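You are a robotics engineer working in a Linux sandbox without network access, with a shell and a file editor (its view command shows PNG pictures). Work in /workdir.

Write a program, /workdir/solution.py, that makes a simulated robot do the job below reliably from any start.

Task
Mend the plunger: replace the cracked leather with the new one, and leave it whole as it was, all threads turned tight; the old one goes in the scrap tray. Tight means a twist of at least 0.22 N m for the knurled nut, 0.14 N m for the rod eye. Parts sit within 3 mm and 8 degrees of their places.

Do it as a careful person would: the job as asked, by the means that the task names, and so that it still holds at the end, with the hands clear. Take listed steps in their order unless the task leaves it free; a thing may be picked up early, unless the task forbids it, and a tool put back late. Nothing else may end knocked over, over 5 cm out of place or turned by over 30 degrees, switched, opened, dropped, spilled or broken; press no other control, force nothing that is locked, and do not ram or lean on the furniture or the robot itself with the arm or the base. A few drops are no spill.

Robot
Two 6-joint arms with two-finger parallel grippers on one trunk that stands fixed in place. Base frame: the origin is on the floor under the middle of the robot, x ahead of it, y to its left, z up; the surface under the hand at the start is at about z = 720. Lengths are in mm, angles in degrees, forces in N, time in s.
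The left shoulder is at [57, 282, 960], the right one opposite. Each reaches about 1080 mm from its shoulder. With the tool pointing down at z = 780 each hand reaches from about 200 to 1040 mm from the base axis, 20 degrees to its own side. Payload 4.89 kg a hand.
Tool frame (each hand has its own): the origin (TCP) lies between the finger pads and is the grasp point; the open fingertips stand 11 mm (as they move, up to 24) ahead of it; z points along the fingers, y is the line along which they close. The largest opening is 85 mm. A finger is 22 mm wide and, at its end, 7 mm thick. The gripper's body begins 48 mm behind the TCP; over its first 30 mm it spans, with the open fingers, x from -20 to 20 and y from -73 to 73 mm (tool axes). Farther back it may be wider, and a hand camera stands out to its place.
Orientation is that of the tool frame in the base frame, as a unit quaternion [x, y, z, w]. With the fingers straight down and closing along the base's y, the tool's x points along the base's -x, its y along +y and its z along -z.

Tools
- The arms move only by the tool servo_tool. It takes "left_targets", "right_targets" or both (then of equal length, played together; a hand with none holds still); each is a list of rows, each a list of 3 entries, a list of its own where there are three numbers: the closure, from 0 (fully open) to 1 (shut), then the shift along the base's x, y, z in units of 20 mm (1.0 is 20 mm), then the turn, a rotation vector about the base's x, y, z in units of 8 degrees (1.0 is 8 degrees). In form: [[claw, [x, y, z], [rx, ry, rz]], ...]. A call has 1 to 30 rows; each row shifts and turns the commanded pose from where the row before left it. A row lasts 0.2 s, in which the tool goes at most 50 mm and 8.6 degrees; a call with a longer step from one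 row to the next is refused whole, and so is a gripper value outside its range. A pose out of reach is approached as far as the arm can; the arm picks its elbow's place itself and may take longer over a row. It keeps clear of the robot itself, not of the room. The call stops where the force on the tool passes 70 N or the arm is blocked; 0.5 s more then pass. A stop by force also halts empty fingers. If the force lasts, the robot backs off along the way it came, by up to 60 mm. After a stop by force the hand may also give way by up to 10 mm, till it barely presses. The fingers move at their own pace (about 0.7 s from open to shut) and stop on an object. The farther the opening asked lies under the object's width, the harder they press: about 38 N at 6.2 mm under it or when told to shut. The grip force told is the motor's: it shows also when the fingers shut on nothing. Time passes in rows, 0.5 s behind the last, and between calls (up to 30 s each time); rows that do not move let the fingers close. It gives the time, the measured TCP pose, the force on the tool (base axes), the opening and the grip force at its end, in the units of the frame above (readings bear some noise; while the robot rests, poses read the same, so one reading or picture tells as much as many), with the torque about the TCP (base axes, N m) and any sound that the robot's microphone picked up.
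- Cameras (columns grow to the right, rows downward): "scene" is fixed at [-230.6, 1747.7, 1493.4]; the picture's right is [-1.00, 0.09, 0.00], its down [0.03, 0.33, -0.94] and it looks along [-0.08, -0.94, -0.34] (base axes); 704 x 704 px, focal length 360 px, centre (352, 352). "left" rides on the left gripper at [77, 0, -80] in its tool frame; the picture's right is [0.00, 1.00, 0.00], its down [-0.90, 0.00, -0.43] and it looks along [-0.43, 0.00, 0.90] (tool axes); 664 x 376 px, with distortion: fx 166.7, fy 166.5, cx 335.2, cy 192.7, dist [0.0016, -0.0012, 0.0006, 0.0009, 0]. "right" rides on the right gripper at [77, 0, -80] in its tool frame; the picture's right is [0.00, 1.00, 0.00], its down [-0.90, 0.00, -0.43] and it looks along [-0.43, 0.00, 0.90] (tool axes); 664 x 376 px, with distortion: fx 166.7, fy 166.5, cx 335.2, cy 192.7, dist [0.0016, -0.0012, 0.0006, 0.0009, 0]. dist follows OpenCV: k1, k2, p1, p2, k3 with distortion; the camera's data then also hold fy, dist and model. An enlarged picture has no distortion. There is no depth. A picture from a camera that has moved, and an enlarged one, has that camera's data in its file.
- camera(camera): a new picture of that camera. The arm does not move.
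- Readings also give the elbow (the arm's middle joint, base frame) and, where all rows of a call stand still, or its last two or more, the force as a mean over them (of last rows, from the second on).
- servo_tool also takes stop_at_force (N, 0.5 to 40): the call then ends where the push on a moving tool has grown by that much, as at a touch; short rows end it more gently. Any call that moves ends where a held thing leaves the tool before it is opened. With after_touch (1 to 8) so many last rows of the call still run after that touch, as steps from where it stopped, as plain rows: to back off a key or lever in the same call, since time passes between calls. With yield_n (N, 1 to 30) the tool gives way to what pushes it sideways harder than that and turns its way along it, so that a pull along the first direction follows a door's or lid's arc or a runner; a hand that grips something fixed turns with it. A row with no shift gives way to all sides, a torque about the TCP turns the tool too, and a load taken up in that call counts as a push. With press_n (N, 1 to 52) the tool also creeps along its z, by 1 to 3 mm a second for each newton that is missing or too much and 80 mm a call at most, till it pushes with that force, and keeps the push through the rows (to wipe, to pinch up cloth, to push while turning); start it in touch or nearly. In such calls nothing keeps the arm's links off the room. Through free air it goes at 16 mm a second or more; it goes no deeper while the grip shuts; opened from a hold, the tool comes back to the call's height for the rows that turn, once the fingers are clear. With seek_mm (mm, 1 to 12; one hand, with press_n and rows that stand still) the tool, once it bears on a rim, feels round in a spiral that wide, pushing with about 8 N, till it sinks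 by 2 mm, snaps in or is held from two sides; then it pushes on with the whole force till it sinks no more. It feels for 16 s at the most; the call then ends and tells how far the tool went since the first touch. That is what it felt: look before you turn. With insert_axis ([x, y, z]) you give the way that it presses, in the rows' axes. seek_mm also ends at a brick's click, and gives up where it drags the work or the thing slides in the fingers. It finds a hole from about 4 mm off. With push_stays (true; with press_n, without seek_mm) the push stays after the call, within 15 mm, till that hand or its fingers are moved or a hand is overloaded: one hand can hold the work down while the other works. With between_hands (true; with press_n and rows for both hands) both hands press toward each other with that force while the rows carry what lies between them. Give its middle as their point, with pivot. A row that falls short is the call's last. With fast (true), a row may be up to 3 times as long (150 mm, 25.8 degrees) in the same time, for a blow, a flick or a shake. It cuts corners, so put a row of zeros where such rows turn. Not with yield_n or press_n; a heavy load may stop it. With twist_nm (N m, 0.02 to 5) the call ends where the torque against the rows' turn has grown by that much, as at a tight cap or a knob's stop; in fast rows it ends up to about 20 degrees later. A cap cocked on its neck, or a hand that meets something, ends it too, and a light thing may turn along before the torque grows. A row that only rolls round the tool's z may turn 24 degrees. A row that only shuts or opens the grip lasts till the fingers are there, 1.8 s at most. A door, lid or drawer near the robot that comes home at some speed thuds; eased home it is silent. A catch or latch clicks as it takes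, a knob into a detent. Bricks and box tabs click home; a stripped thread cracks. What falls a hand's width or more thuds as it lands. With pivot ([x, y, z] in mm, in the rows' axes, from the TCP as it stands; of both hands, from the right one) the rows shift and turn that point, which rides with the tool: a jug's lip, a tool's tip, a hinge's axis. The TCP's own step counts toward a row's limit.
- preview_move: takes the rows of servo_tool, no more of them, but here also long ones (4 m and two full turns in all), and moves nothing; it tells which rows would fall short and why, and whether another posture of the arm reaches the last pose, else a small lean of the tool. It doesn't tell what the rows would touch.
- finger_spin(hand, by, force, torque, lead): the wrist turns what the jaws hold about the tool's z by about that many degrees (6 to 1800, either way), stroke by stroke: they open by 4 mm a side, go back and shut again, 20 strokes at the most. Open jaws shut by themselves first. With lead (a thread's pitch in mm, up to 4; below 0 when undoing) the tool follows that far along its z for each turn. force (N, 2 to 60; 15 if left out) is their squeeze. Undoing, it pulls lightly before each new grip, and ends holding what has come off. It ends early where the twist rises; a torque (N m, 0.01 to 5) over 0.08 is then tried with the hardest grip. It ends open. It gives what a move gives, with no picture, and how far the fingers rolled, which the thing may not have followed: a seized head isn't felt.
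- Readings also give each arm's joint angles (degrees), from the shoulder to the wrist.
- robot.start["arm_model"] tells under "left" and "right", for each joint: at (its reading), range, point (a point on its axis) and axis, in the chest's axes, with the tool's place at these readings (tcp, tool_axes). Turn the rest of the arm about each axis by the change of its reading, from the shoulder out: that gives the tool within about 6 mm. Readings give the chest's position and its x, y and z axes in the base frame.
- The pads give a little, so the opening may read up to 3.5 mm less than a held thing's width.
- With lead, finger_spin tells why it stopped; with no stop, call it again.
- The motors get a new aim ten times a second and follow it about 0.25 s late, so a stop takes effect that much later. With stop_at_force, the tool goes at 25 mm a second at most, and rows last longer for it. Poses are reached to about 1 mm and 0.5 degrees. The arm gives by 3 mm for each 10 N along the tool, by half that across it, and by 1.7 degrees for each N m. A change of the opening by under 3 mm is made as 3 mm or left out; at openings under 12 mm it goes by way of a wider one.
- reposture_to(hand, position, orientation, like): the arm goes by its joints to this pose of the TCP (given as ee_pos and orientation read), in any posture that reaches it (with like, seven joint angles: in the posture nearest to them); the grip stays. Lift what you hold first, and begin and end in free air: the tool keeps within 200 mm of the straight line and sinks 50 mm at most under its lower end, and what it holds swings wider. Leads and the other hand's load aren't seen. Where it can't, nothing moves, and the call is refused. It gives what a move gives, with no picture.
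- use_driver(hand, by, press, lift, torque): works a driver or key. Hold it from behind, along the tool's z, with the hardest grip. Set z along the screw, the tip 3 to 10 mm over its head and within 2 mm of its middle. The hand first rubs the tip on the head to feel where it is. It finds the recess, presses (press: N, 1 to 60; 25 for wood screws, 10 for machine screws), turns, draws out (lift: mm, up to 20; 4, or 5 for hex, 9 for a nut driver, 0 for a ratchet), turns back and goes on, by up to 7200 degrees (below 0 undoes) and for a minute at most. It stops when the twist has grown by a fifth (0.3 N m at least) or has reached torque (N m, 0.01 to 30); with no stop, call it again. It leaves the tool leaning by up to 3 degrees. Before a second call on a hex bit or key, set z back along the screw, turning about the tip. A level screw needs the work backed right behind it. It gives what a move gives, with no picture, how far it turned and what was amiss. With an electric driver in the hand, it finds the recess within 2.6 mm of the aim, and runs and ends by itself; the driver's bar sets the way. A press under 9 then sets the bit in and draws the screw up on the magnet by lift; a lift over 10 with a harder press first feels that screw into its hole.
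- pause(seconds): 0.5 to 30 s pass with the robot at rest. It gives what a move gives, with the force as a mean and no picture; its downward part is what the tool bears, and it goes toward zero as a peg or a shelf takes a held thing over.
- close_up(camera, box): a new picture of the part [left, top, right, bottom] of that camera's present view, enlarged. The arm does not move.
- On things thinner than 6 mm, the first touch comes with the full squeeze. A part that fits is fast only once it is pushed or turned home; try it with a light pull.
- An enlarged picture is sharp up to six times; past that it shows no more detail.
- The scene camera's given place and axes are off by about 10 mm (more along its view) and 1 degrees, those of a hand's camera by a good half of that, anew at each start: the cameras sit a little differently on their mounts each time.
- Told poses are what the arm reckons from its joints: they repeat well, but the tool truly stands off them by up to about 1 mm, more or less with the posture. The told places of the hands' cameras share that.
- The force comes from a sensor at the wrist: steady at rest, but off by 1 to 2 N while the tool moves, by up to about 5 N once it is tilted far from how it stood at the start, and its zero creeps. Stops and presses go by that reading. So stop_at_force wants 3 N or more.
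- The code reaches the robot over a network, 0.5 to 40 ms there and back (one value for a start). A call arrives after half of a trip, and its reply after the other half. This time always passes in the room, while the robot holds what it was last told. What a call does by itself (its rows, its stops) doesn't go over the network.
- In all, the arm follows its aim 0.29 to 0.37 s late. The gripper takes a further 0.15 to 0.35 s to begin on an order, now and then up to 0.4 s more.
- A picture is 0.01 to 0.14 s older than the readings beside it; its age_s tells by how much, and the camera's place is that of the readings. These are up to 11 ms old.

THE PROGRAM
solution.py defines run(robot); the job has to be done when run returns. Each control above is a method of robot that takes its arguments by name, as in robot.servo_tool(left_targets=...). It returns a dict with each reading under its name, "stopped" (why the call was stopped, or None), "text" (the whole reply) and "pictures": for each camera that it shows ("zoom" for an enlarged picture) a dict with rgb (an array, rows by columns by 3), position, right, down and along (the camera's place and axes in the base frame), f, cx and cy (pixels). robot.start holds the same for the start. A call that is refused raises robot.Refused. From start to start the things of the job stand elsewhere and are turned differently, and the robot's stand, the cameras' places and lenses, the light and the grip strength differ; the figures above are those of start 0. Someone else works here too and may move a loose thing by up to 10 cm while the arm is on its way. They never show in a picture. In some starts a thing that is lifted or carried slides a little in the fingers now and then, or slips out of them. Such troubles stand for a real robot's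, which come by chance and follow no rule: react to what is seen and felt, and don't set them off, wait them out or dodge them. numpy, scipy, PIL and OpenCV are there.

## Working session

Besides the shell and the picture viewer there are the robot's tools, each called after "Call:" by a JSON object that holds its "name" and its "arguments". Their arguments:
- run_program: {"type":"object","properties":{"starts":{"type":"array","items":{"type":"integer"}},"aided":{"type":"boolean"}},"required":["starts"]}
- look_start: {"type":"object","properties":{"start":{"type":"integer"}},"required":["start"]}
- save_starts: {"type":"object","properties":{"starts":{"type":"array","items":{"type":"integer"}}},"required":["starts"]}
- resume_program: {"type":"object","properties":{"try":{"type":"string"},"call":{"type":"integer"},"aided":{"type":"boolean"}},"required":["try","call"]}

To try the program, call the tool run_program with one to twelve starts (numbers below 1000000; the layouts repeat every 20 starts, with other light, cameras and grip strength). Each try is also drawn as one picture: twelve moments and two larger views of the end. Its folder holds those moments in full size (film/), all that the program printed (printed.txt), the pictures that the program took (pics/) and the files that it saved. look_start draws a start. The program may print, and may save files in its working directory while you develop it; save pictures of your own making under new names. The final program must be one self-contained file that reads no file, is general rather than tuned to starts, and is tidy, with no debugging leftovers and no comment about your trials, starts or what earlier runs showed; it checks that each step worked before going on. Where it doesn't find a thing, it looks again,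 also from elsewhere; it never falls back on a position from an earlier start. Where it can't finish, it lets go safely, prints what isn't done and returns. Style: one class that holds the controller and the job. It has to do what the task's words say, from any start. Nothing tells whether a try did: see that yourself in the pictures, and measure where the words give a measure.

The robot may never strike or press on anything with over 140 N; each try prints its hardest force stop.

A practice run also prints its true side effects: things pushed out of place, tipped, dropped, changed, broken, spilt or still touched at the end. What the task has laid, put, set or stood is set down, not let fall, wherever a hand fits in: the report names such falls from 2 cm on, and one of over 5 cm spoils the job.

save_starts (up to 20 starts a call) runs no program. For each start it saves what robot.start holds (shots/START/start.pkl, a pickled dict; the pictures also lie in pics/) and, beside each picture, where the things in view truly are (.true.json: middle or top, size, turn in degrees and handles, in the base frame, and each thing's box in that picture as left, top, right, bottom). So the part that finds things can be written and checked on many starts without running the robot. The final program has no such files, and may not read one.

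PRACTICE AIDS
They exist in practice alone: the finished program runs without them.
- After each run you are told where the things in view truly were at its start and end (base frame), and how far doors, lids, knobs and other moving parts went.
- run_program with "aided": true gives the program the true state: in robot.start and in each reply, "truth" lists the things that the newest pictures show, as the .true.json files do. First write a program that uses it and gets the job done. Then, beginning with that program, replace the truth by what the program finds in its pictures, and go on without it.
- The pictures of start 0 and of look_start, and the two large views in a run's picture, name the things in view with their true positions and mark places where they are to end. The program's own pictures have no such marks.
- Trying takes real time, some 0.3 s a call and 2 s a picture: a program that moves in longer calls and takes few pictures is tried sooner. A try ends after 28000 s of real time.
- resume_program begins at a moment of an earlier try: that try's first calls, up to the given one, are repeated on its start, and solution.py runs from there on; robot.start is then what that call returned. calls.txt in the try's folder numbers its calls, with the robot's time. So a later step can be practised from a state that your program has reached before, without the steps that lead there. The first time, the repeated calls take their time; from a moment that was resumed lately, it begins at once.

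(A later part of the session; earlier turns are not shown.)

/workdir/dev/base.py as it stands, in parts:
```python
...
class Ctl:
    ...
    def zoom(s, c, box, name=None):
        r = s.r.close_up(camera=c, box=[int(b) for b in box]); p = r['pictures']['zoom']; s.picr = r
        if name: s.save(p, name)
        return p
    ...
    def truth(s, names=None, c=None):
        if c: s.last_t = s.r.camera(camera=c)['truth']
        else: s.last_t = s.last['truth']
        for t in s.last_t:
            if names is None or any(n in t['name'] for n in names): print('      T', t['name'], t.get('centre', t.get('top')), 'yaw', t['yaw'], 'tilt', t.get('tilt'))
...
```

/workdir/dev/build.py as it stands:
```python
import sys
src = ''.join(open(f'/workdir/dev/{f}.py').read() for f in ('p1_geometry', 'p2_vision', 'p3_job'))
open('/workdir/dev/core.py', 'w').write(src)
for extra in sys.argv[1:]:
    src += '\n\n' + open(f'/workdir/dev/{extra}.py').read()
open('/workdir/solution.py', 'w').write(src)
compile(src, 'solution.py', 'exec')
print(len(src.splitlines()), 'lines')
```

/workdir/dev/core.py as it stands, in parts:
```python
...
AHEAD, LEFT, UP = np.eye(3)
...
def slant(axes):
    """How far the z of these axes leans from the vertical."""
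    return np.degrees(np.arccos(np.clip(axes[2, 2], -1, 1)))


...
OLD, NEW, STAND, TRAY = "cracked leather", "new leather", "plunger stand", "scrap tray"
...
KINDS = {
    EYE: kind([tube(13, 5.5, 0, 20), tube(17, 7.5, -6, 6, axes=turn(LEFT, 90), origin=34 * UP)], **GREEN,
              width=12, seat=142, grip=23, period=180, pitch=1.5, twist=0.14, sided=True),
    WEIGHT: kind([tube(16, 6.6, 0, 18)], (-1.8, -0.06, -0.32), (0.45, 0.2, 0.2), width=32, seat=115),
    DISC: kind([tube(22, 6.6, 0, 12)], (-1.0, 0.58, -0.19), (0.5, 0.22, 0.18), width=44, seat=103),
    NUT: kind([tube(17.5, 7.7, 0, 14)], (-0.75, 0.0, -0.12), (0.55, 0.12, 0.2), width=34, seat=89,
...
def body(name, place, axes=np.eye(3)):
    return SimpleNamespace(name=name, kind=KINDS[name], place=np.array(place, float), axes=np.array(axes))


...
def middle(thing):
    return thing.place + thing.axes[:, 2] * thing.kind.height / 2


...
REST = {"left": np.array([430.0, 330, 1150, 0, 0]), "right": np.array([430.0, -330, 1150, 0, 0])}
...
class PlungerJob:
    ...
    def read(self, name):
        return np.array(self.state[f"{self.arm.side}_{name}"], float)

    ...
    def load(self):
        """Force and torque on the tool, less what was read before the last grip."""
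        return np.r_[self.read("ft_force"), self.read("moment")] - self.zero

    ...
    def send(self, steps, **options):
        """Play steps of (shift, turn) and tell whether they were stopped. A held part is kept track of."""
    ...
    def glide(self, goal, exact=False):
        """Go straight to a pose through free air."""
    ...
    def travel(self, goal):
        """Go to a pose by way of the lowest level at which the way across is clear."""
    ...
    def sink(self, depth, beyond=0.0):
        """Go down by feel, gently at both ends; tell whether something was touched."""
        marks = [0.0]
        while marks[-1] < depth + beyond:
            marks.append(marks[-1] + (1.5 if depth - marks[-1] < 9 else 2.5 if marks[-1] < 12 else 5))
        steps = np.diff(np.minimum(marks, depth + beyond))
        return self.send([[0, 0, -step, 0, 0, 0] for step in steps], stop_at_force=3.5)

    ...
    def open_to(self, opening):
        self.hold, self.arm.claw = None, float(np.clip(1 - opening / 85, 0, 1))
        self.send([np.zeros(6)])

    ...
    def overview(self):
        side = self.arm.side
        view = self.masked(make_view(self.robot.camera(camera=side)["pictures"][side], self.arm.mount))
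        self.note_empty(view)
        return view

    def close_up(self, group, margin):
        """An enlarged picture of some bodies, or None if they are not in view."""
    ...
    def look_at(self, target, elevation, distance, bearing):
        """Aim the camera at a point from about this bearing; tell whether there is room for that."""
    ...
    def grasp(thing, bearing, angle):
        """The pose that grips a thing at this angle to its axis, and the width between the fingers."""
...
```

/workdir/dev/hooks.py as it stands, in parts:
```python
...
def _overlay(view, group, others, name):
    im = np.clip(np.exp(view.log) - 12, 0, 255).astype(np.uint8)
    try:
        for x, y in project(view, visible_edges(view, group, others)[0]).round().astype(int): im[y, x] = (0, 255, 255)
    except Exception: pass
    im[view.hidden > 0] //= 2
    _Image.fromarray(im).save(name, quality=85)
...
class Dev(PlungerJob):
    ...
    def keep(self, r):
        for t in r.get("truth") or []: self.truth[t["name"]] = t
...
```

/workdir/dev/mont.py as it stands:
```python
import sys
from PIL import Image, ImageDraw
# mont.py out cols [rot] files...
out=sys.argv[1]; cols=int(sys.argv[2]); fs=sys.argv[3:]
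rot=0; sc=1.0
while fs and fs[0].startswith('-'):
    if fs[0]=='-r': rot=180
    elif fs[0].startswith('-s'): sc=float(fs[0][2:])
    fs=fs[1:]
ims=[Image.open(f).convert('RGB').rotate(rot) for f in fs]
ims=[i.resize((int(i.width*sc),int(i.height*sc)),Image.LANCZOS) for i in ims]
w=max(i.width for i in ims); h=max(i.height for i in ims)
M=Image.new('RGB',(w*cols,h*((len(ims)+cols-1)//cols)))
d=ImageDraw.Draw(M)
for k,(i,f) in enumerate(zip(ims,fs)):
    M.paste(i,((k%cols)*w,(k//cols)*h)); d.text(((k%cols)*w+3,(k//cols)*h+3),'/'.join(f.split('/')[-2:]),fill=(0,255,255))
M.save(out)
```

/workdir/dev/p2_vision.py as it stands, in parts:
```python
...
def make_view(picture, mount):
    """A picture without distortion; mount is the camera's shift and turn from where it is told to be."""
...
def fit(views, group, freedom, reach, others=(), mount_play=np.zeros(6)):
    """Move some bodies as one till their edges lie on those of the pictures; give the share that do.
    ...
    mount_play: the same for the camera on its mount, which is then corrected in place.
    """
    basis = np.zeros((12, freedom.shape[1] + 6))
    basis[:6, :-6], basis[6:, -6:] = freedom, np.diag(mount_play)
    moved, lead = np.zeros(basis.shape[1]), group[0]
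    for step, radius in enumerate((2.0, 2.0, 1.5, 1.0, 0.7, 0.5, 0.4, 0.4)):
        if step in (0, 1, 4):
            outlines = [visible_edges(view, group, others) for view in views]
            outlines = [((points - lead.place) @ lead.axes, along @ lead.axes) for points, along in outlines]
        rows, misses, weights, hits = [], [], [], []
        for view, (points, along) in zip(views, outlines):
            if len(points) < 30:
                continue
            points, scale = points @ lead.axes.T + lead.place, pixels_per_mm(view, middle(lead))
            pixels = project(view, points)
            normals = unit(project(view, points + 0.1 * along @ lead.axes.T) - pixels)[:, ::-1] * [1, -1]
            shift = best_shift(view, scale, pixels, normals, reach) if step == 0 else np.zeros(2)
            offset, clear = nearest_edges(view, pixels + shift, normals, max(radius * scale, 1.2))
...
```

View /tmp/m.png

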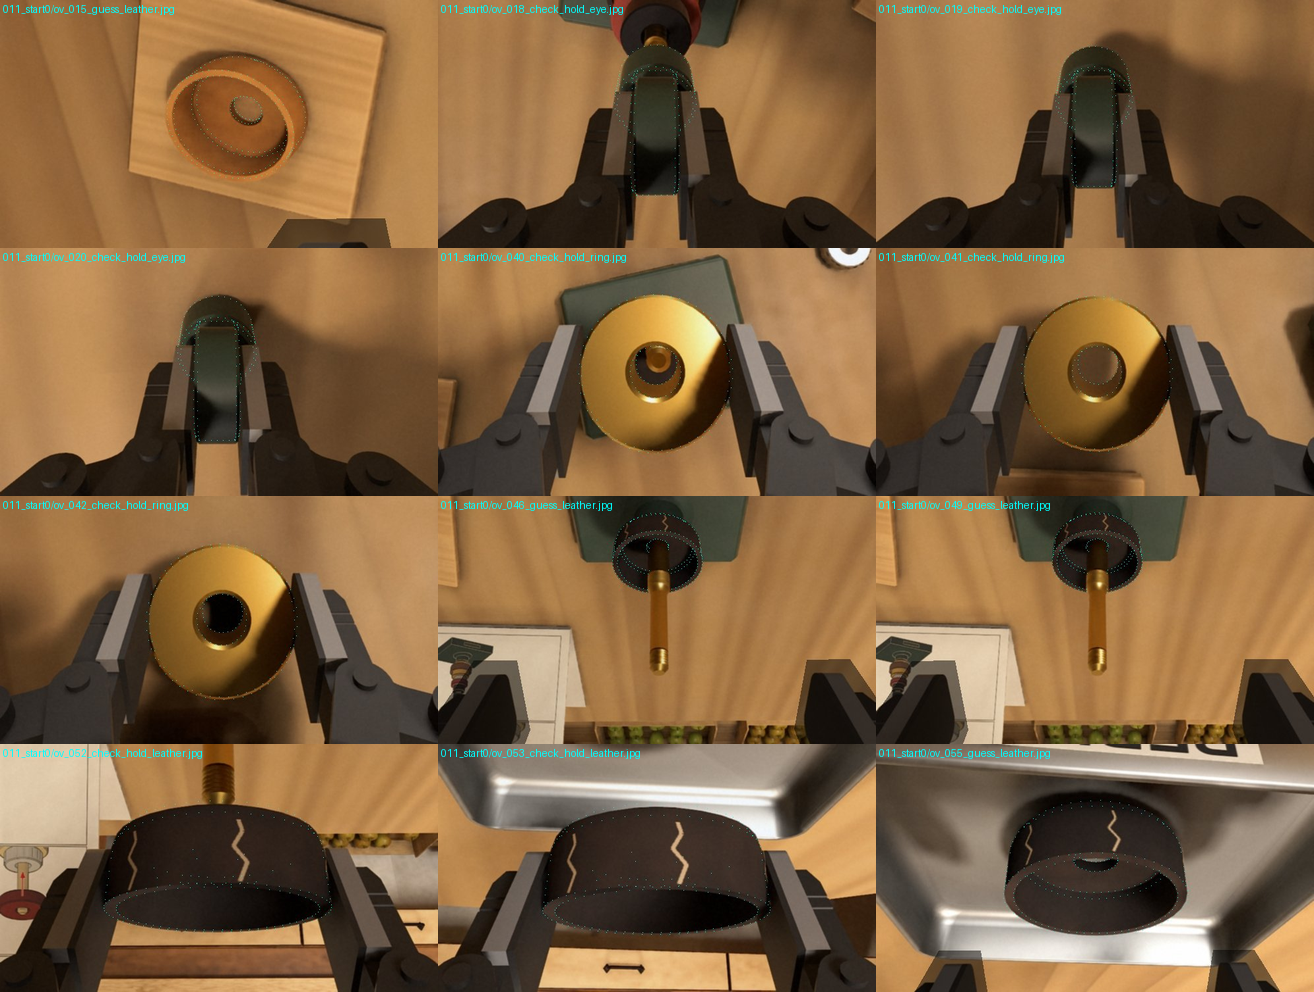

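```bash
cd /workdir && f() { grep -v '^ *[0-9.]*     ' $1 | grep -v 'guess plunger stand\|RELEASED' | cut -c1-150 | sed 's/ cpu.*//;s/plunger //'; }; echo S7; f runs/011_start7/log.txt | grep -v 'valve\|nut' | head -48;  grep -E 'grip>open_to|take>sink' runs/011_start7/log.txt | awk '$1>330' | cut -c1-170 | head -12; echo S3;  grep -E 'grip>open_to|take>sink' runs/011_start3/log.txt | awk '$1>330' | cut -c1-170; f runs/011_start3/log.txt | grep  'leather\|calib\|TROUB'; echo S18; f runs/011_start18/log.txt
```

```text
S7
  22.8   fit calibrate stand 0.74 moved [6.4, 3.7, -0.3] err [0.9, -0.2, -0.3] slant 0.0/0 [1.2632, -2.0893, -7.0654, -0.0078, -0.0051, 0.0051
  22.8   fit calibrate stand 0.74 moved [-0.0, 0.1, 0.2] err [0.9, -0.2, -0.1] slant 0.0/0 [1.0992, -2.0986, -7.1996, -0.0081, -0.0046, 0.0013
  22.8   fit calibrate stand 0.74 moved [-0.0, -0.0, 0.0] err [0.8, -0.2, 0.0] slant 0.0/0 [1.0743, -1.8008, -7.1955, -0.0072, -0.0045, 0.0009
  27.9   guess scrap tray #14 n 9 score [0.69, 0.33, 0.33] colour 0.93 err [0.8, 0.9, 0.5] slant 0.0/0 OK
  27.9   guess new leather #15 n 17 score [0.55, 0.53, 0.49] colour 0.76 err [7.3, -6.0, -10.0] slant 0.0/0 OK
  32.4   guess rod eye #16 n 1 score [0.75] colour 0.23 err [0.8, -0.1, 0.7] slant 0.0/0 OK
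  32.4 PLAN rod eye bench ('right', [-0.04, -90.12, 0.0, 0.0])
 117.3   fit check_hold rod eye 0.68 moved [1.0, -0.2, 2.4] err [3.5, -0.6, 1.8] slant 4.1/0 
 120.9   fit check_hold rod eye 0.5 moved [-2.8, 0.3, 15.5] err [1.8, -0.9, 17.6] slant 3.0/4 
 123.8   fit check_hold rod eye 0.66 moved [6.6, -1.5, 0.8] err [8.5, -2.7, 18.1] slant 1.9/2 
 123.8 TROUBLE the rod eye does not go down to its place
 126.2   fit check_hold rod eye 0.64 moved [1.0, -0.1, 1.9] err [7.3, -4.9, 20.5] slant 0.6/4 
 128.9   fit check_hold rod eye 0.65 moved [-1.2, 0.6, -1.8] err [7.1, -3.8, 18.1] slant 0.6/2 
 134.4   guess rod eye #23 n 1 score [0.57] colour 0.04 err [4.3, -2.2, 10.5] slant 0.0/0 OK
 300.7   guess follower ring #39 n 1 score [0.72] colour 0.61 err [0.7, -0.2, 0.6] slant 0.0/0 OK
 300.7 PLAN follower ring bench ('right', [0.76, -1.85, 35.0, 35.0])
 318.2   fit check_hold follower ring 0.88 moved [-0.9, -0.6, 3.0] err [-0.1, -0.5, 2.9] slant 0.9/0 
 321.8   fit check_hold follower ring 0.86 moved [0.0, 0.3, 0.5] err [0.3, 0.3, 3.4] slant 0.1/1 
 324.9   fit check_hold follower ring 0.89 moved [0.3, -0.0, -0.2] err [-0.2, -0.1, 3.6] slant 0.7/0 
 324.9 TROUBLE the follower ring does not go down to its place
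 329.1   fit check_hold follower ring 0.85 moved [-0.2, 0.4, -0.1] err [0.5, -0.0, 3.4] slant 0.3/1 
 333.0   fit check_hold follower ring 0.9 moved [0.4, -0.1, -0.0] err [0.3, -0.5, 2.7] slant 0.3/0 
 337.4   guess follower ring #46 n 1 score [0.74] colour 0.86 err [0.4, -1.1, 0.0] slant 0.0/0 OK
 341.2   guess cracked leather #47 n 1 score [0.74] colour 0.95 err [0.8, 0.1, 0.3] slant 0.0/0 OK
 341.2   guess scrap tray #48 n 1 score [0.65] colour 0.72 err [0.7, 0.2, 0.5] slant 0.0/0 OK
 341.2 PLAN cracked leather scrap tray ('right', [0.41, -0.21, -35.0, -35.0])
 360.4   fit check_hold cracked leather 0.75 moved [-1.6, -0.3, 0.6] err [-0.9, -0.2, 0.5] slant 0.2/0 
 365.3   fit check_hold cracked leather 0.74 moved [-0.0, 0.1, -0.3] err [-0.7, -0.2, 0.4] slant 0.2/0 
 365.3   guess scrap tray #52 n 1 score [0.64] colour 0.18 err [-0.5, -0.6, 0.5] slant 0.0/0 OK
 373.0   guess cracked leather #53 n 1 score [0.77] colour 0.83 err [-0.1, -0.4, 0.0] slant 0.0/0 OK
 373.0   guess new leather not in view
 373.0   guess new leather #54 n 17 score [0.28, 0.27, 0.25] colour 0.57 err [55.4, 842.1, 9.2] slant 87.1/0 REJECTED
 373.0   guess new leather #55 n 17 score [0.28, 0.25, 0.25] colour 0.57 err [94.1, 872.8, -10.0] slant 180.0/0 REJECTED
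 373.0   guess new leather #56 n 17 score [0.21, 0.0, 0.0] colour 0.73 err [151.4, 934.7, 22.5] slant 86.4/0 REJECTED
 380.8   guess new leather #57 n 1 score [0.76] colour 0.89 err [1.0, -0.4, 0.0] slant 0.0/0 OK
 380.8 PLAN new leather rod ('right', [0.62, -1.92, -35.0, -35.0])
 384.1   guess new leather #58 n 1 score [0.68] colour 0.12 err [0.7, -0.3, 0.0] slant 0.0/0 OK
 392.2 TROUBLE the fingers missed the new leather
 399.0   guess new leather #59 n 1 score [0.73] colour 0.67 err [-0.3, -0.3, 0.0] slant 0.0/0 OK
 399.0 PLAN new leather rod ('right', [0.67, 10.42, -35.0, -35.0])
 401.8   guess new leather #60 n 1 score [0.73] colour 0.11 err [-0.4, -0.4, 0.0] slant 0.0/0 OK
 410.3 TROUBLE the fingers missed the new leather
 417.1   guess new leather #61 n 1 score [0.75] colour 0.78 err [0.7, -0.7, 0.0] slant 0.0/0 OK
 417.1 PLAN new leather rod ('right', [0.73, 23.86, -35.0, -35.0])
 420.2   guess new leather #62 n 1 score [0.73] colour 0.06 err [0.5, -0.7, 0.0] slant 0.0/0 OK
 427.9 TROUBLE the fingers missed the new leather
 434.7   guess new leather #63 n 1 score [0.76] colour 0.74 err [0.8, -0.4, 0.0] slant 0.0/0 OK
 434.7 PLAN new leather rod ('right', [0.69, -2.62, -35.0, -35.0])
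 352.9     take>sink r 28 [0.0, 0.0, -108.6, 0.0, 0.0, 0.0] -> [696.2, -170.0, 799.3, -0.3, -35.1] F [5.0, 2.2, -3.7] M [-0.33, 0.61, 0.11] op 76.2 
 355.3     grip>open_to r 1 [0.0, 0.0, 0.0, 0.0, 0.0, 0.0] -> [696.1, -169.9, 799.0, -0.3, -34.9] F [-0.2, -0.0, -0.2] M [0.01, -0.04, -0.02] op 58.1 
 389.0     take>sink r 12 [0.0, 0.0, -29.3, 0.0, 0.0, 0.0] -> [741.1, -364.8, 754.2, -1.8, -35.2] F [-0.2, -0.1, -0.2] M [0.01, -0.04, -0.01] op 76.5 
 391.0     grip>open_to r 1 [0.0, 0.0, 0.0, 0.0, 0.0, 0.0] -> [740.8, -364.7, 755.0, -1.8, -35.2] F [0.1, 0.0, 3.7] M [0.0, 0.13, 0.0] op 51.7 
 392.2     grip>open_to r 1 [0.0, 0.0, 0.0, 0.0, 0.0, 0.0] -> [741.0, -364.9, 753.8, -1.8, -35.2] F [-0.1, -0.3, 0.4] M [0.05, 0.03, 0.03] op 76.5 
 406.8     take>sink r 12 [0.0, 0.0, -29.3, 0.0, 0.0, 0.0] -> [740.5, -366.2, 753.2, 10.9, -35.1] F [0.0, -0.1, 0.1] M [0.04, 0.02, 0.08] op 76.5 
 408.9     grip>open_to r 1 [0.0, 0.0, 0.0, 0.0, 0.0, 0.0] -> [740.5, -366.5, 754.4, 10.9, -34.8] F [-0.6, 0.0, 3.5] M [0.06, 0.08, 0.0] op 50.3 
 410.3     grip>open_to r 1 [0.0, 0.0, 0.0, 0.0, 0.0, 0.0] -> [740.4, -366.6, 753.4, 10.9, -34.8] F [0.4, 0.4, -0.2] M [-0.07, 0.03, -0.04] op 76.5 
 424.5     take>sink r 12 [0.0, 0.0, -28.9, 0.0, 0.0, 0.0] -> [742.8, -367.7, 754.2, 23.8, -34.8] F [0.7, -0.3, -0.1] M [0.06, 0.07, 0.07] op 76.5 
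 426.5     grip>open_to r 1 [0.0, 0.0, 0.0, 0.0, 0.0, 0.0] -> [742.8, -367.9, 754.7, 23.7, -34.8] F [0.3, 0.2, 3.0] M [-0.02, -0.02, -0.04] op 52.0 
 427.9     grip>open_to r 1 [0.0, 0.0, 0.0, 0.0, 0.0, 0.0] -> [742.8, -367.9, 753.8, 23.7, -34.8] F [0.0, 0.2, 0.1] M [-0.02, 0.0, 0.0] op 76.2 
 442.3     take>sink r 12 [0.0, 0.0, -29.1, 0.0, 0.0, 0.0] -> [742.6, -365.8, 754.3, -2.6, -35.2] F [-0.6, 0.5, 0.0] M [-0.1, -0.05, -0.16] op 76.2 
S3
 353.4     take>sink r 27 [0.0, 0.0, -108.3, 0.0, 0.0, 0.0] -> [744.9, 70.6, 798.8, -1.1, -34.6] F [-0.7, -0.2, -1.4] M [0.05, -0.2, -0.04] op 76.3 
 355.2     grip>open_to r 1 [0.0, 0.0, 0.0, 0.0, 0.0, 0.0] -> [745.1, 69.9, 799.1, -1.3, -34.6] F [-0.5, -3.5, 2.1] M [-0.02, 0.03, -0.01] op 51.5 
 356.5     grip>open_to r 1 [0.0, 0.0, 0.0, 0.0, 0.0, 0.0] -> [744.7, 70.0, 798.4, -1.3, -34.6] F [0.3, -0.1, -0.0] M [0.0, 0.05, 0.01] op 76.3 
 377.4     take>sink r 27 [0.0, 0.0, -107.9, 0.0, 0.0, 0.0] -> [744.7, 70.5, 799.2, 2.1, -34.8] F [0.3, 0.0, 0.4] M [0.01, 0.06, 0.0] op 76.3 
 379.1     grip>open_to r 1 [0.0, 0.0, 0.0, 0.0, 0.0, 0.0] -> [744.7, 69.7, 799.8, 2.0, -34.9] F [-0.4, -2.9, 2.1] M [-0.04, -0.05, 0.0] op 51.5 
 380.8     grip>open_to r 1 [0.0, 0.0, 0.0, 0.0, 0.0, 0.0] -> [744.7, 69.7, 799.7, 2.0, -34.8] F [-0.1, 0.1, -0.3] M [-0.01, -0.01, 0.0] op 76.3 
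 400.3     take>sink r 27 [0.0, 0.0, -108.1, 0.0, 0.0, 0.0] -> [744.2, 69.7, 798.8, 1.6, -35.0] F [-0.4, 0.0, 0.0] M [-0.01, -0.02, 0.0] op 76.3 
 402.3     grip>open_to r 1 [0.0, 0.0, 0.0, 0.0, 0.0, 0.0] -> [744.3, 69.7, 798.4, 1.6, -35.0] F [0.3, 0.0, -0.1] M [0.01, 0.02, 0.0] op 58.0 
  22.3   fit calibrate stand 0.79 moved [4.7, 0.3, -0.2] err [-0.4, 0.0, -0.2] slant 0.0/0 [-0.7526, 1.7614, 9.8372, -0.0061, 0.0046, -0.0013]
  22.3   fit calibrate stand 0.79 moved [-0.0, -0.0, 0.0] err [-0.4, 0.0, -0.2] slant 0.0/0 [-0.7771, 1.7843, 9.8566, -0.006, 0.0047, -0.0014]
  22.3   fit calibrate stand 0.78 moved [-0.0, -0.0, 0.0] err [-0.4, -0.0, 0.0] slant 0.0/0 [-0.7004, 1.9245, 9.6873, -0.0058, 0.0044, -0.0011
  27.8   guess new leather #15 n 1 score [0.7] colour 0.26 err [-0.1, 0.7, 0.0] slant 0.0/0 OK
 122.0 TROUBLE the rod eye does not go down to its place
 302.2 TROUBLE the right hand has no free way
 342.3   guess cracked leather #44 n 1 score [0.79] colour 0.94 err [-0.4, 0.3, 0.0] slant 0.0/0 OK
 342.3 PLAN cracked leather scrap tray ('right', [0.39, -0.97, -35.0, -35.0])
 356.5 TROUBLE the fingers missed the cracked leather
 365.8   guess cracked leather #47 n 1 score [0.78] colour 0.95 err [-0.4, 0.3, 0.0] slant 0.0/0 OK
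 365.8 PLAN cracked leather scrap tray ('right', [0.39, 1.99, -35.0, -35.0])
 380.8 TROUBLE the fingers missed the cracked leather
 390.1   guess cracked leather #50 n 1 score [0.77] colour 0.97 err [-0.4, 0.2, 0.1] slant 0.0/0 OK
 390.1 PLAN cracked leather scrap tray ('right', [0.38, 1.88, -35.0, -35.0])
 407.4   fit check_hold cracked leather 0.72 moved [-0.3, 0.7, 0.7] err [-0.6, 0.4, 0.0] slant 0.3/0 
 412.5   fit check_hold cracked leather 0.8 moved [0.4, -0.3, 0.1] err [0.2, 0.6, 0.4] slant 0.3/0 
 420.9   guess cracked leather #56 n 1 score [0.76] colour 0.65 err [0.3, 0.2, 0.0] slant 0.0/0 OK
 420.9   guess new leather not in view
 420.9   guess new leather #57 n 17 score [0.51, 0.35, 0.34] colour 0.27 err [375.7, -109.1, 15.1] slant 90.0/0 OK
 420.9 PLAN new leather bench None
S18
  25.2   fit calibrate stand 0.72 moved [6.3, -7.1, -1.1] err [-0.3, 0.0, -1.1] slant 0.0/0 [0.7735, 0.606, 2.9746, -0.0071, -0.0105, 0.0008]
  25.2   fit calibrate stand 0.73 moved [0.0, 0.0, 0.0] err [-0.3, 0.1, -1.1] slant 0.0/0 [0.772, 0.5861, 2.9305, -0.0073, -0.0105, 0.0006]
  25.2   fit calibrate stand 0.71 moved [-0.1, -0.0, 0.0] err [-0.4, 0.0, 0.0] slant 0.0/0 [0.9399, 1.5733, 2.3124, -0.0055, -0.011, 0.0015]
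  31.1   guess scrap tray #14 n 9 score [0.69, 0.35, 0.33] colour 0.96 err [1.1, 1.1, 0.5] slant 0.0/0 OK
  31.1   guess new leather #15 n 17 score [0.51, 0.48, 0.39] colour 0.84 err [4.9, -5.1, -10.0] slant 180.0/0 OK
  36.1   guess rod eye #16 n 1 score [0.75] colour 0.69 err [-0.5, 0.0, 0.5] slant 0.0/0 OK
  36.1 PLAN rod eye bench ('right', [-0.04, -90.25, 0.0, 0.0])
 124.2   fit check_hold rod eye 0.66 moved [2.2, 0.3, 5.3] err [4.2, 0.8, 5.1] slant 6.2/0 
 127.9   fit check_hold rod eye 0.45 moved [-7.8, 0.7, 7.4] err [-1.2, -0.1, 12.6] slant 5.9/6 
 130.2   fit check_hold rod eye 0.5 moved [4.0, -0.3, 10.4] err [2.6, 0.0, 22.7] slant 3.6/12 
 130.2 TROUBLE the rod eye does not go down to its place
 136.2   guess rod eye #21 n 1 score [0.4] colour 0.47 err [5.8, -0.1, 22.0] slant 11.1/0 REJECTED
 136.2   guess rod eye #22 n 24 score [0.56, 0.44, 0.28] colour 0.11 err [132.0, 17.5, 25.3] slant 10.4/0 OK
 136.2 PLAN rod eye bench None
 136.2 PLAN rod eye bench None
 145.6 END
```

```bash
cd /workdir && python3 dev/mont.py /tmp/m.png 3 -s0.66 runs/011_start0/ov_056* $(ls runs/011_start3/ov_*leather* | tail -1) $(ls runs/011_start7/ov_*leather* | tail -n +5 | head -5)  $(ls runs/011_start7/ov_*leather* | tail -2)
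```

```text
(no output)
```

View /tmp/m.png

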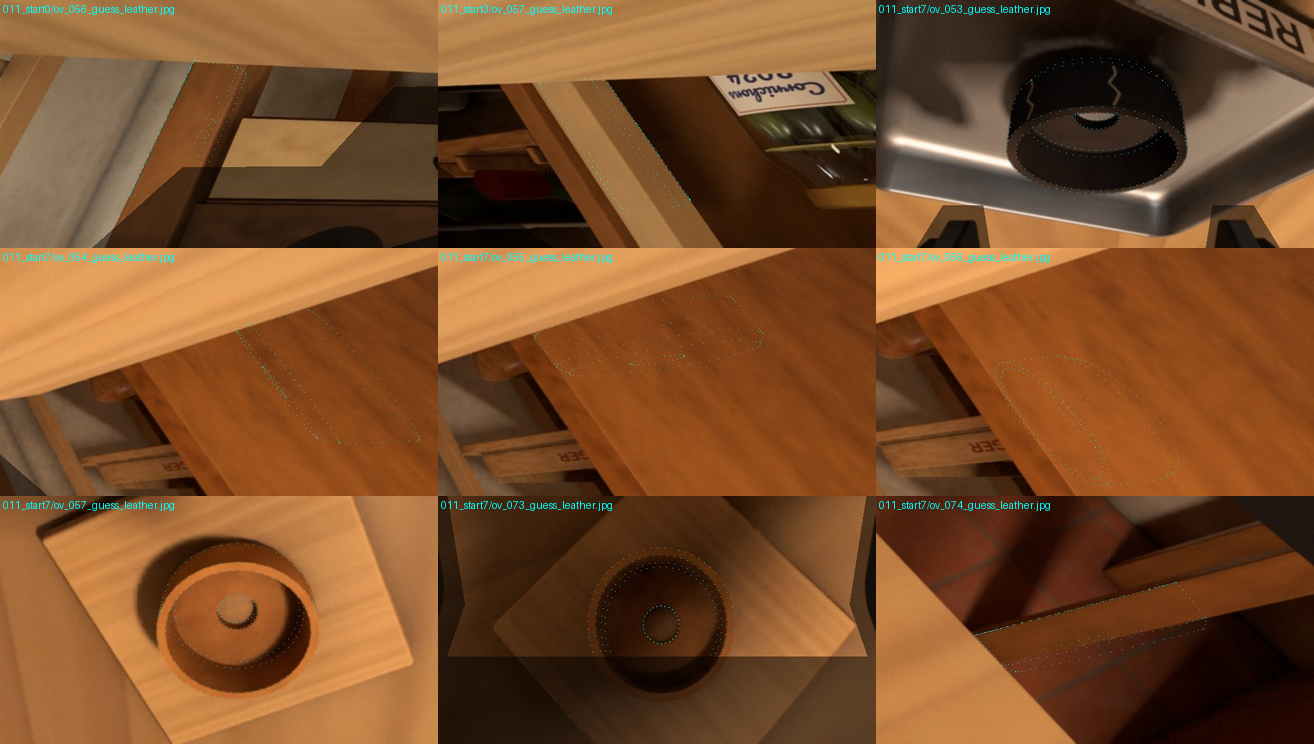

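```bash
cd /workdir && ls runs/009_start1 | head -20; grep -ih 'leather' runs/009_start*/*.txt | cut -c1-220 | head -20
cat > dev/exp1.py <<'EOF'
def run(robot):
    j = Dev(robot); j.keep(robot.start); j.arm = j.arms[1]; j.travel(REST["left"]); j.arm = j.arms[0]
    j.look_at(np.array([680., -200, 720]), 68, 400, 0); j.overview()
    k = 0
    for g, ang, claw in ((2, -35, 1), (2, -35, 1), (2, -35, 1 - 55 / 85), (5, -35, 1), (8, -35, 1), (2, 0, 1), (6, 0, 1)):
        j.overview(); t = body(NEW, np.array(j.truth[NEW]["centre"]) - 10 * UP); KINDS[NEW].grip = g
        pose, w = j.grasp(t, 0, ang); j.arm.claw = 1 - 76 / 85
        if k == 0: j.glide(pose + [0, 0, 150, 0, 0])
        j.glide(pose + [0, 0, 25, 0, 0]); j.glide(pose, True); j.zero += j.load()
        j.arm.claw = claw; j.send([np.zeros(6)]); a = j.read("opening"); f = j.state["right_finger_force"]
        v = j.close_up([t], 16); _overlay(v, [t], [], "g%d_a.jpg" % k); b = j.truth[NEW]
        j.send([[0, 0, 15, 0, 0, 0]] + [np.zeros(6)] * 2); t.place[2] += 15
        v = j.close_up([t], 16); _overlay(v, [t], [], "g%d_b.jpg" % k); c = j.truth[NEW]
        print(g, ang, round(claw, 2), "open", a, f, "->", j.read("opening"), b["centre"], b["tilt"], c["centre"], c["tilt"])
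        j.sink(15, 5); j.open_to(76); k += 1
EOF
python3 dev/build.py hooks exp1
```

```text
calls.txt
film
film.png
log.txt
pics
printed.txt
solution.py
1307 lines
```

Call:
{"name": "run_program", "arguments": {"starts": [7,0], "aided": true}}

```text
start 7: the program ran to its end; ended at 75 s after 71 calls; force stops 0; side effects: none; picture: runs/012_start7/film.png
truly, at the start (base frame, mm): new leather middle [745.0, -365.0, 740.0], turned -66.0 degrees; follower ring middle [700.0, -170.0, 794.0], turned -90.0 degrees; valve disc middle [700.0, -170.0, 829.0], turned -90.0 degrees; valve weight middle [700.0, -170.0, 844.0], turned -90.0 degrees; knurled nut middle [700.0, -170.0, 816.0], turned -90.0 degrees; rod eye middle [700.0, -170.0, 887.0], turned -90.0 degrees; cracked leather middle [700.0, -170.0, 785.0], turned -90.0 degrees; scrap tin top [752.0, 163.0, 724.0], turned -118.0 degrees
truly, at the end (base frame, mm): new leather middle [748.0, -365.0, 740.0], turned -72.0 degrees; follower ring middle [700.0, -170.0, 794.0], turned -90.0 degrees; valve disc middle [700.0, -170.0, 829.0], turned -90.0 degrees; valve weight middle [700.0, -170.0, 844.0], turned -90.0 degrees; knurled nut middle [700.0, -170.0, 816.0], turned -90.0 degrees; rod eye middle [700.0, -170.0, 887.0], turned -90.0 degrees; cracked leather middle [700.0, -170.0, 785.0], turned -90.0 degrees; scrap tin top [752.0, 163.0, 724.0], turned -118.0 degrees; leather board middle [745.0, -365.0, 725.0], turned -66.0 degrees; plunger stand middle [700.0, -170.0, 797.0], turned -90.0 degrees; pump leaflet middle [951.0, -466.0, 853.0], turned -94.0 degrees; high-eyed cage half middle [645.0, -368.0, 387.0], turned -90.0 degrees; low-eyed cage half middle [645.0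, -252.0, 387.0], turned -90.0 degrees; cage board middle [625.0, -355.0, 357.0], turned -90.0 degrees
2 -35 1 open 51.7 37.7 -> 51.7 [746.0, -365.0, 740.0] 0 [746.0, -365.0, 754.0] 0
2 -35 1 open 51.7 35.5 -> 51.7 [746.0, -366.0, 740.0] 0 [747.0, -365.0, 755.0] 0
2 -35 0.35 open 56.4 2.7 -> 56.4 [747.0, -365.0, 740.0] 0 [747.0, -365.0, 756.0] 0
5 -35 1 open 51.3 37.6 -> 51.3 [747.0, -365.0, 740.0] 0 [747.0, -365.0, 754.0] 0
8 -35 1 open 51.3 35.3 -> 51.3 [748.0, -365.0, 740.0] 0 [748.0, -365.0, 754.0] 0
2 0 1 open 51.3 35.3 -> 51.3 [748.0, -365.0, 740.0] 0 [748.0, -365.0, 754.0] 0
6 0 1 open 50.7 37.5 -> 50.7 [748.0, -365.0, 740.0] 0 [748.0, -365.0, 755.0] 0

start 0: the program ran to its end; ended at 74 s after 71 calls; force stops 0; side effects: none; picture: runs/012_start0/film.png
truly, at the start (base frame, mm): new leather middle [678.0, -242.0, 740.0], turned -108.0 degrees; follower ring middle [650.0, -20.0, 794.0], turned -90.0 degrees; valve disc middle [650.0, -20.0, 829.0], turned -90.0 degrees; valve weight middle [650.0, -20.0, 844.0], turned -90.0 degrees; rod eye middle [650.0, -20.0, 887.0], turned -90.0 degrees; cracked leather middle [650.0, -20.0, 785.0], turned -90.0 degrees; scrap tin top [738.0, 315.0, 724.0], turned -81.0 degrees
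truly, at the end (base frame, mm): new leather middle [681.0, -244.0, 740.0], turned -105.0 degrees; follower ring middle [650.0, -20.0, 794.0], turned -90.0 degrees; valve disc middle [650.0, -20.0, 829.0], turned -90.0 degrees; valve weight middle [650.0, -20.0, 844.0], turned -90.0 degrees; rod eye middle [650.0, -20.0, 887.0], turned -90.0 degrees; cracked leather middle [650.0, -20.0, 785.0], turned -90.0 degrees; scrap tin top [738.0, 315.0, 724.0], turned -81.0 degrees; leather board middle [678.0, -242.0, 725.0], turned -108.0 degrees; plunger stand middle [650.0, -20.0, 797.0], turned -90.0 degrees; pump leaflet middle [905.0, -330.0, 853.0], turned -93.0 degrees; cage board middle [575.0, -205.0, 357.0], turned -90.0 degrees
2 -35 1 open 49.9 37.5 -> 49.9 [679.0, -242.0, 740.0] 0 [679.0, -242.0, 755.0] 0
2 -35 1 open 49.9 34.6 -> 49.9 [679.0, -243.0, 740.0] 0 [679.0, -243.0, 755.0] 0
2 -35 0.35 open 55.2 1.1 -> 55.2 [679.0, -243.0, 740.0] 0 [679.0, -243.0, 755.0] 0
5 -35 1 open 49.6 36.9 -> 49.6 [680.0, -243.0, 740.0] 0 [680.0, -243.0, 754.0] 0
8 -35 1 open 49.6 35.4 -> 49.6 [681.0, -243.0, 740.0] 0 [682.0, -243.0, 755.0] 0
2 0 1 open 49.9 36.9 -> 49.9 [681.0, -244.0, 740.0] 0 [681.0, -244.0, 754.0] 0
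6 0 1 open 49.6 36.4 -> 49.6 [681.0, -244.0, 740.0] 0 [681.0, -244.0, 754.0] 0
```

```bash
cd /workdir && python3 dev/mont.py /tmp/m.png 3 -s0.66 runs/012_start0/g{0,2,4}_b.jpg runs/012_start0/g{5,6}_b.jpg runs/012_start7/g0_b.jpg; grep -h 'open_to\|grip' runs/009_start1/log.txt | grep -i ' 5[0-9]\.' | head -5 | cut -c1-200
```

```text
(no output)
```

View /tmp/m.png

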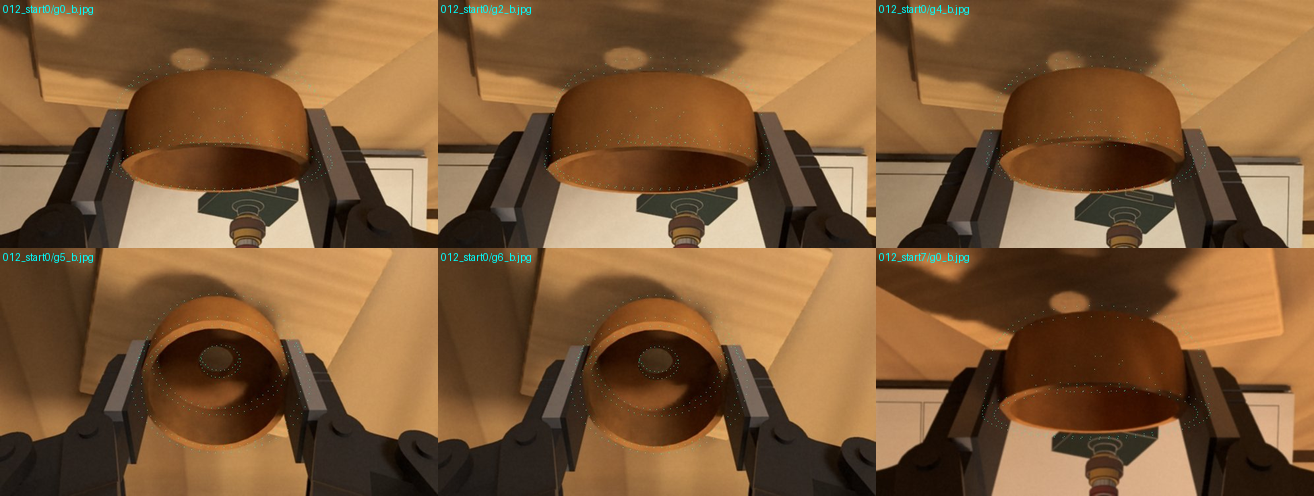

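```bash
cd /workdir && awk '($1>116 && $1<135) || ($1>290 && $1<306)' runs/011_start3/log.txt | cut -c1-210; grep -c . runs/011_start3/calls.txt; grep -n 'short\|reach' runs/011_start3/calls.txt | head -5 | cut -c1-300; grep START /tmp/mock1.txt | grep FAIL
```

```text
 117.7     travel>glide r 5 [-133.8, -0.4, 0.0, 0.4, -2.3, -14.4] -> [615.9, 69.3, 931.3, 180.2, 2.5] F [0.1, 0.2, -1.5] M [-0.02, 0.04, 0.03] op 11.9 
 119.3     travel>glide r 5 [-0.3, 0.6, -137.7, -0.1, 0.0, -0.2] -> [614.8, 70.0, 793.9, 179.8, 2.5] F [0.0, 0.1, -1.1] M [-0.03, 0.02, 0.0] op 11.9 
 119.3   fit check_hold rod eye 0.49 moved [6.0, -0.2, 5.8] err [2.2, -0.0, 14.6] slant 5.6/3 
 120.2     put>glide r 1 [-8.4, 0.0, -24.3, -0.1, -5.6, 0.2] -> [606.3, 70.6, 770.3, 179.8, 7.9] F [0.0, -0.1, -1.2] M [0.01, 0.0, 0.01] op 11.9 
 121.0     glide>glide r 1 [0.1, -0.6, -0.7, 0.2, -0.2, 0.2] -> [606.5, 69.6, 769.3, 180.3, 8.3] F [-0.3, -0.2, -1.5] M [0.03, -0.03, 0.01] op 11.9 
 122.0     lower>sink r 17 [0.0, 0.0, -28.6, 0.0, 0.0, 0.0] -> [606.5, 69.5, 768.6, 180.3, 8.3] F [0.0, -0.1, -0.3] M [0.01, 0.01, 0.02] op 11.9 stopped in row 2 (right hand): the force on the tool changed by a
 122.0   fit check_hold rod eye 0.56 moved [4.9, 0.2, 5.9] err [6.3, -0.2, 20.5] slant 1.6/8 
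 122.0 TROUBLE the rod eye does not go down to its place
 123.0     travel>glide r 1 [0.0, 0.0, 12.9, -0.3, -0.0, -0.0] -> [606.3, 69.3, 781.6, 180.3, 8.4] F [-0.2, 0.1, -2.1] M [0.0, -0.02, -0.01] op 11.9 
 124.6     travel>glide r 4 [-5.5, -99.5, -0.1, 0.3, -1.3, -0.3] -> [600.8, -29.8, 781.6, 179.8, 9.8] F [-0.1, -0.1, -1.3] M [0.02, 0.04, -0.01] op 11.9 
 124.6   fit check_hold rod eye 0.44 moved [-3.6, 0.8, 4.4] err [0.8, 1.2, 25.1] slant 2.8/10 
 125.5     put>glide r 1 [4.7, -1.2, -22.3, 0.1, 2.8, 0.2] -> [607.7, -29.9, 765.9, 180.4, 7.2] F [0.9, 2.5, 13.1] M [0.05, 0.06, 0.03] op 11.9 
 126.5     let_go>sink r 17 [0.0, 0.0, -33.5, 0.0, 0.0, 0.0] -> [607.2, -29.9, 765.8, 180.4, 7.2] F [0.9, 0.0, 0.7] M [0.04, -0.07, 0.0] op 11.9 stopped in row 2 (right hand): the force on the tool changed by a
 127.9     release>open_to r 1 [0.0, 0.0, 0.0, 0.0, 0.0, 0.0] -> [605.9, -31.4, 766.1, 180.4, 6.8] F [-0.4, 0.4, -0.4] M [-0.06, -0.04, 0.0] op 41.8 
 131.3     release>rise r 14 [0.0, 0.0, 68.6, 0.0, 0.0, 0.0] -> [605.7, -31.2, 834.7, 180.4, 6.8] F [-0.1, 0.1, -1.2] M [-0.01, -0.02, -0.02] op 41.8 
 131.3 RELEASED rod eye err [3.3, 2.1, 24.1] slant 0.6/0
 131.3   guess rod eye #22 n 1 score [0.58] colour 0.46 err [2.0, 0.4, 10.5] slant 0.0/0 OK cpu 0.1
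 133.4     travel>glide r 3 [0.0, 0.0, 102.6, -0.2, -0.0, 0.0] -> [605.4, -31.3, 937.0, 180.3, 6.9] F [-0.2, -0.5, -1.0] M [0.07, -0.02, -0.01] op 85.0 
 292.5     lower>sink r 17 [0.0, 0.0, -28.8, 0.0, 0.0, 0.0] -> [511.2, -70.7, 744.9, 180.0, -0.3] F [0.2, 0.4, 0.2] M [-0.04, 0.01, 0.01] op 34.6 stopped in row 12 (right hand): the force on the tool changed by
 293.7     release>open_to r 1 [0.0, 0.0, 0.0, 0.0, 0.0, 0.0] -> [511.2, -70.7, 744.9, 180.0, -0.3] F [0.1, 0.2, 0.7] M [-0.03, 0.02, 0.01] op 49.3 
 295.5     release>rise r 6 [0.0, 0.0, 28.1, 0.0, 0.0, 0.0] -> [511.3, -70.9, 773.4, 180.0, -0.3] F [0.4, 0.3, -0.5] M [-0.03, 0.05, -0.01] op 49.7 
 295.5 RELEASED knurled nut err [-1.7, 0.6, -1.1] slant 0.3/0
 295.5   guess knurled nut #37 n 1 score [0.84] colour 0.89 err [-1.0, 0.4, 0.0] slant 0.0/0 OK cpu 0.1
 297.0     travel>glide r 4 [0.0, 0.0, 163.9, 0.2, 0.0, -0.0] -> [510.7, -70.5, 937.4, 180.0, -0.3] F [0.6, 0.2, -0.4] M [-0.01, 0.08, 0.01] op 85.3 
 302.2     travel>glide r 23 [154.4, 140.3, -0.1, 14.7, -0.0, -180.0] -> [665.1, 69.5, 936.8, -0.4, -22.8] F [-0.4, 0.4, -0.8] M [-0.03, -0.09, -0.04] op 85.3 
 302.2   guess follower ring #38 n 1 score [0.83] colour 0.85 err [-0.5, 0.2, 0.5] slant 0.0/0 OK cpu 0.1
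 302.2 PLAN follower ring bench ('right', [0.78, -42.26, 35.0, 35.0]) cpu 1.3
 302.2 TROUBLE the right hand has no free way
 304.7     let_go>open_to r 1 [0.0, 0.0, 0.0, 0.0, 0.0, 0.0] -> [665.2, 69.5, 936.9, -0.2, -22.8] F [-0.2, 0.0, -0.7] M [0.04, -0.05, -0.02] op 85.3 
 305.9     let_go>rise r 3 [0.0, 0.0, 13.1, 0.0, 0.0, 0.0] -> [665.2, 69.6, 950.3, -0.2, -22.8] F [0.1, 0.4, -1.2] M [-0.01, -0.04, -0.03] op 85.3 
259
START 1 FAILED t 396 calls 206 pics 68 ring -90 real 33
START 2 FAILED t 351 calls 184 pics 75 ring -105 real 23
START 3 FAILED t 11 calls 14 pics 13 ring 180 real 3
START 4 FAILED t 591 calls 314 pics 103 ring -90 real 49
START 5 FAILED t 371 calls 195 pics 65 ring -105 real 29
START 8 FAILED t 560 calls 248 pics 66 ring -90 real 35
START 14 FAILED t 372 calls 186 pics 64 ring 90 real 28
```

```bash
cd /workdir && ls runs/012_start0/pics | grep zoom.png | tr '\n' ' '; cat runs/012_start0/pics/$(ls runs/012_start0/pics | grep zoom.json | head -1) | tr -d ' \n' | cut -c1-600; echo; grep -n 'close_up' runs/012_start0/calls.txt | head -3 | cut -c1-200
```

```text
013_zoom.png 015_zoom.png 024_zoom.png 027_zoom.png 035_zoom.png 037_zoom.png 046_zoom.png 048_zoom.png 056_zoom.png 059_zoom.png 067_zoom.png 069_zoom.png 079_zoom.png 081_zoom.png {"position":[564.0,-241.7,776.2],"right":[0.0053,1.0,-0.0048],"down":[0.498,0.0016,0.8672],"along":[0.8672,-0.007,-0.4979],"f":639.8,"cx":329.1,"cy":60.4,"age_s":0.05}

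11:11 11.1 s close_up
13:13 12.4 s close_up
21:21 21.2 s close_up
```

```bash
cd /workdir && python3 - <<'EOF'
s=open('dev/p2_vision.py').read()
a='''            outlines = [((points - lead.place) @ lead.axes, along @ lead.axes) for points, along in outlines]
'''
b='''            inward = np.linalg.inv(lead.axes).T
            outlines = [((points - lead.place) @ inward, along @ inward) for points, along in outlines]
'''
assert a in s; open('dev/p2_vision.py','w').write(s.replace(a,b))
EOF
python3 dev/build.py; cat > dev/t8.py <<'EOF'
import sys,json,glob; sys.path.insert(0,'dev')
import numpy as np, cv2, core as C
from PIL import Image
for run,mount,xy,ops in (('012_start0',[0.5,-3.5,-4.5,-.0034,-.0004,.0064],[679,-242],[49.9,49.9,55.2,49.6,49.6,49.9,49.6]),('012_start7',[1.07,-1.8,-7.2,-.0072,-.0045,.0009],[746,-365],[51.7,51.7,56.4,51.3,51.3,51.3,50.7])):
  F=sorted(glob.glob(f'runs/{run}/pics/*zoom.png'))
  for k in (0,2,4,5):
    f=F[2*k+1]; p=json.load(open(f[:-3]+'json')); p['rgb']=np.array(Image.open(f))[...,:3]; v=C.make_view(p,np.array(mount,float)); s=ops[k]/58; line=f'{run} {k} '
    for sx,sy in ((1,1),(1,s),(s**-.5,s),(1/s,s)):
        g=C.body(C.NEW,[*xy,745],np.diag([sx,sy,1])); r=C.fit([v],[g],np.diag([5,1,8,.003,.15,.003]),12)
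        line+=' | %.2f %s %.0f'%(r,(C.middle(g)-[*xy,755]).round(0),C.slant(g.axes))
    print(line)
EOF
python3 dev/t8.py
```

```text
1214 lines
012_start0 0  | 0.63 [ 4. -1. -2.] 0 | 0.74 [-4. -1. -0.] 0 | 0.71 [-4. -1. -0.] 1 | 0.68 [-4. -1. -0.] 2
012_start0 2  | 0.73 [ 1. -1. -0.] 0 | 0.75 [-3. -1.  1.] 0 | 0.74 [-4. -1.  1.] 0 | 0.75 [-4. -1.  1.] 1
012_start0 4  | 0.52 [ 1.  0. -1.] 1 | 0.73 [-2. -2.  0.] 0 | 0.70 [-3. -2.  0.] 2 | 0.70 [-2. -2.  0.] 2
012_start0 5  | 0.58 [ 3. -2. -4.] 1 | 0.69 [-2. -2.  2.] 2 | 0.63 [ 1. -2. -1.] 4 | 0.56 [-3. -2.  1.] 6
012_start7 0  | 0.63 [ 4. -0. -2.] 0 | 0.78 [-0. -0. -0.] 0 | 0.76 [ 0. -0. -1.] 0 | 0.70 [ 0. -0. -0.] 1
012_start7 2  | 0.76 [ 2. -0.  1.] 0 | 0.79 [-0. -0.  1.] 0 | 0.79 [ 0. -0.  1.] 0 | 0.79 [ 0. -0.  1.] 0
012_start7 4  | 0.60 [ 6. -1. -3.] 0 | 0.71 [-0. -0. -1.] 0 | 0.68 [-2. -0. -0.] 1 | 0.71 [ 0. -0. -1.] 2
012_start7 5  | 0.62 [ 2.  0. -1.] 0 | 0.70 [0. 0. 1.] 1 | 0.71 [ 1.  0. -0.] 3 | 0.60 [-4. -0.  3.] 5
```

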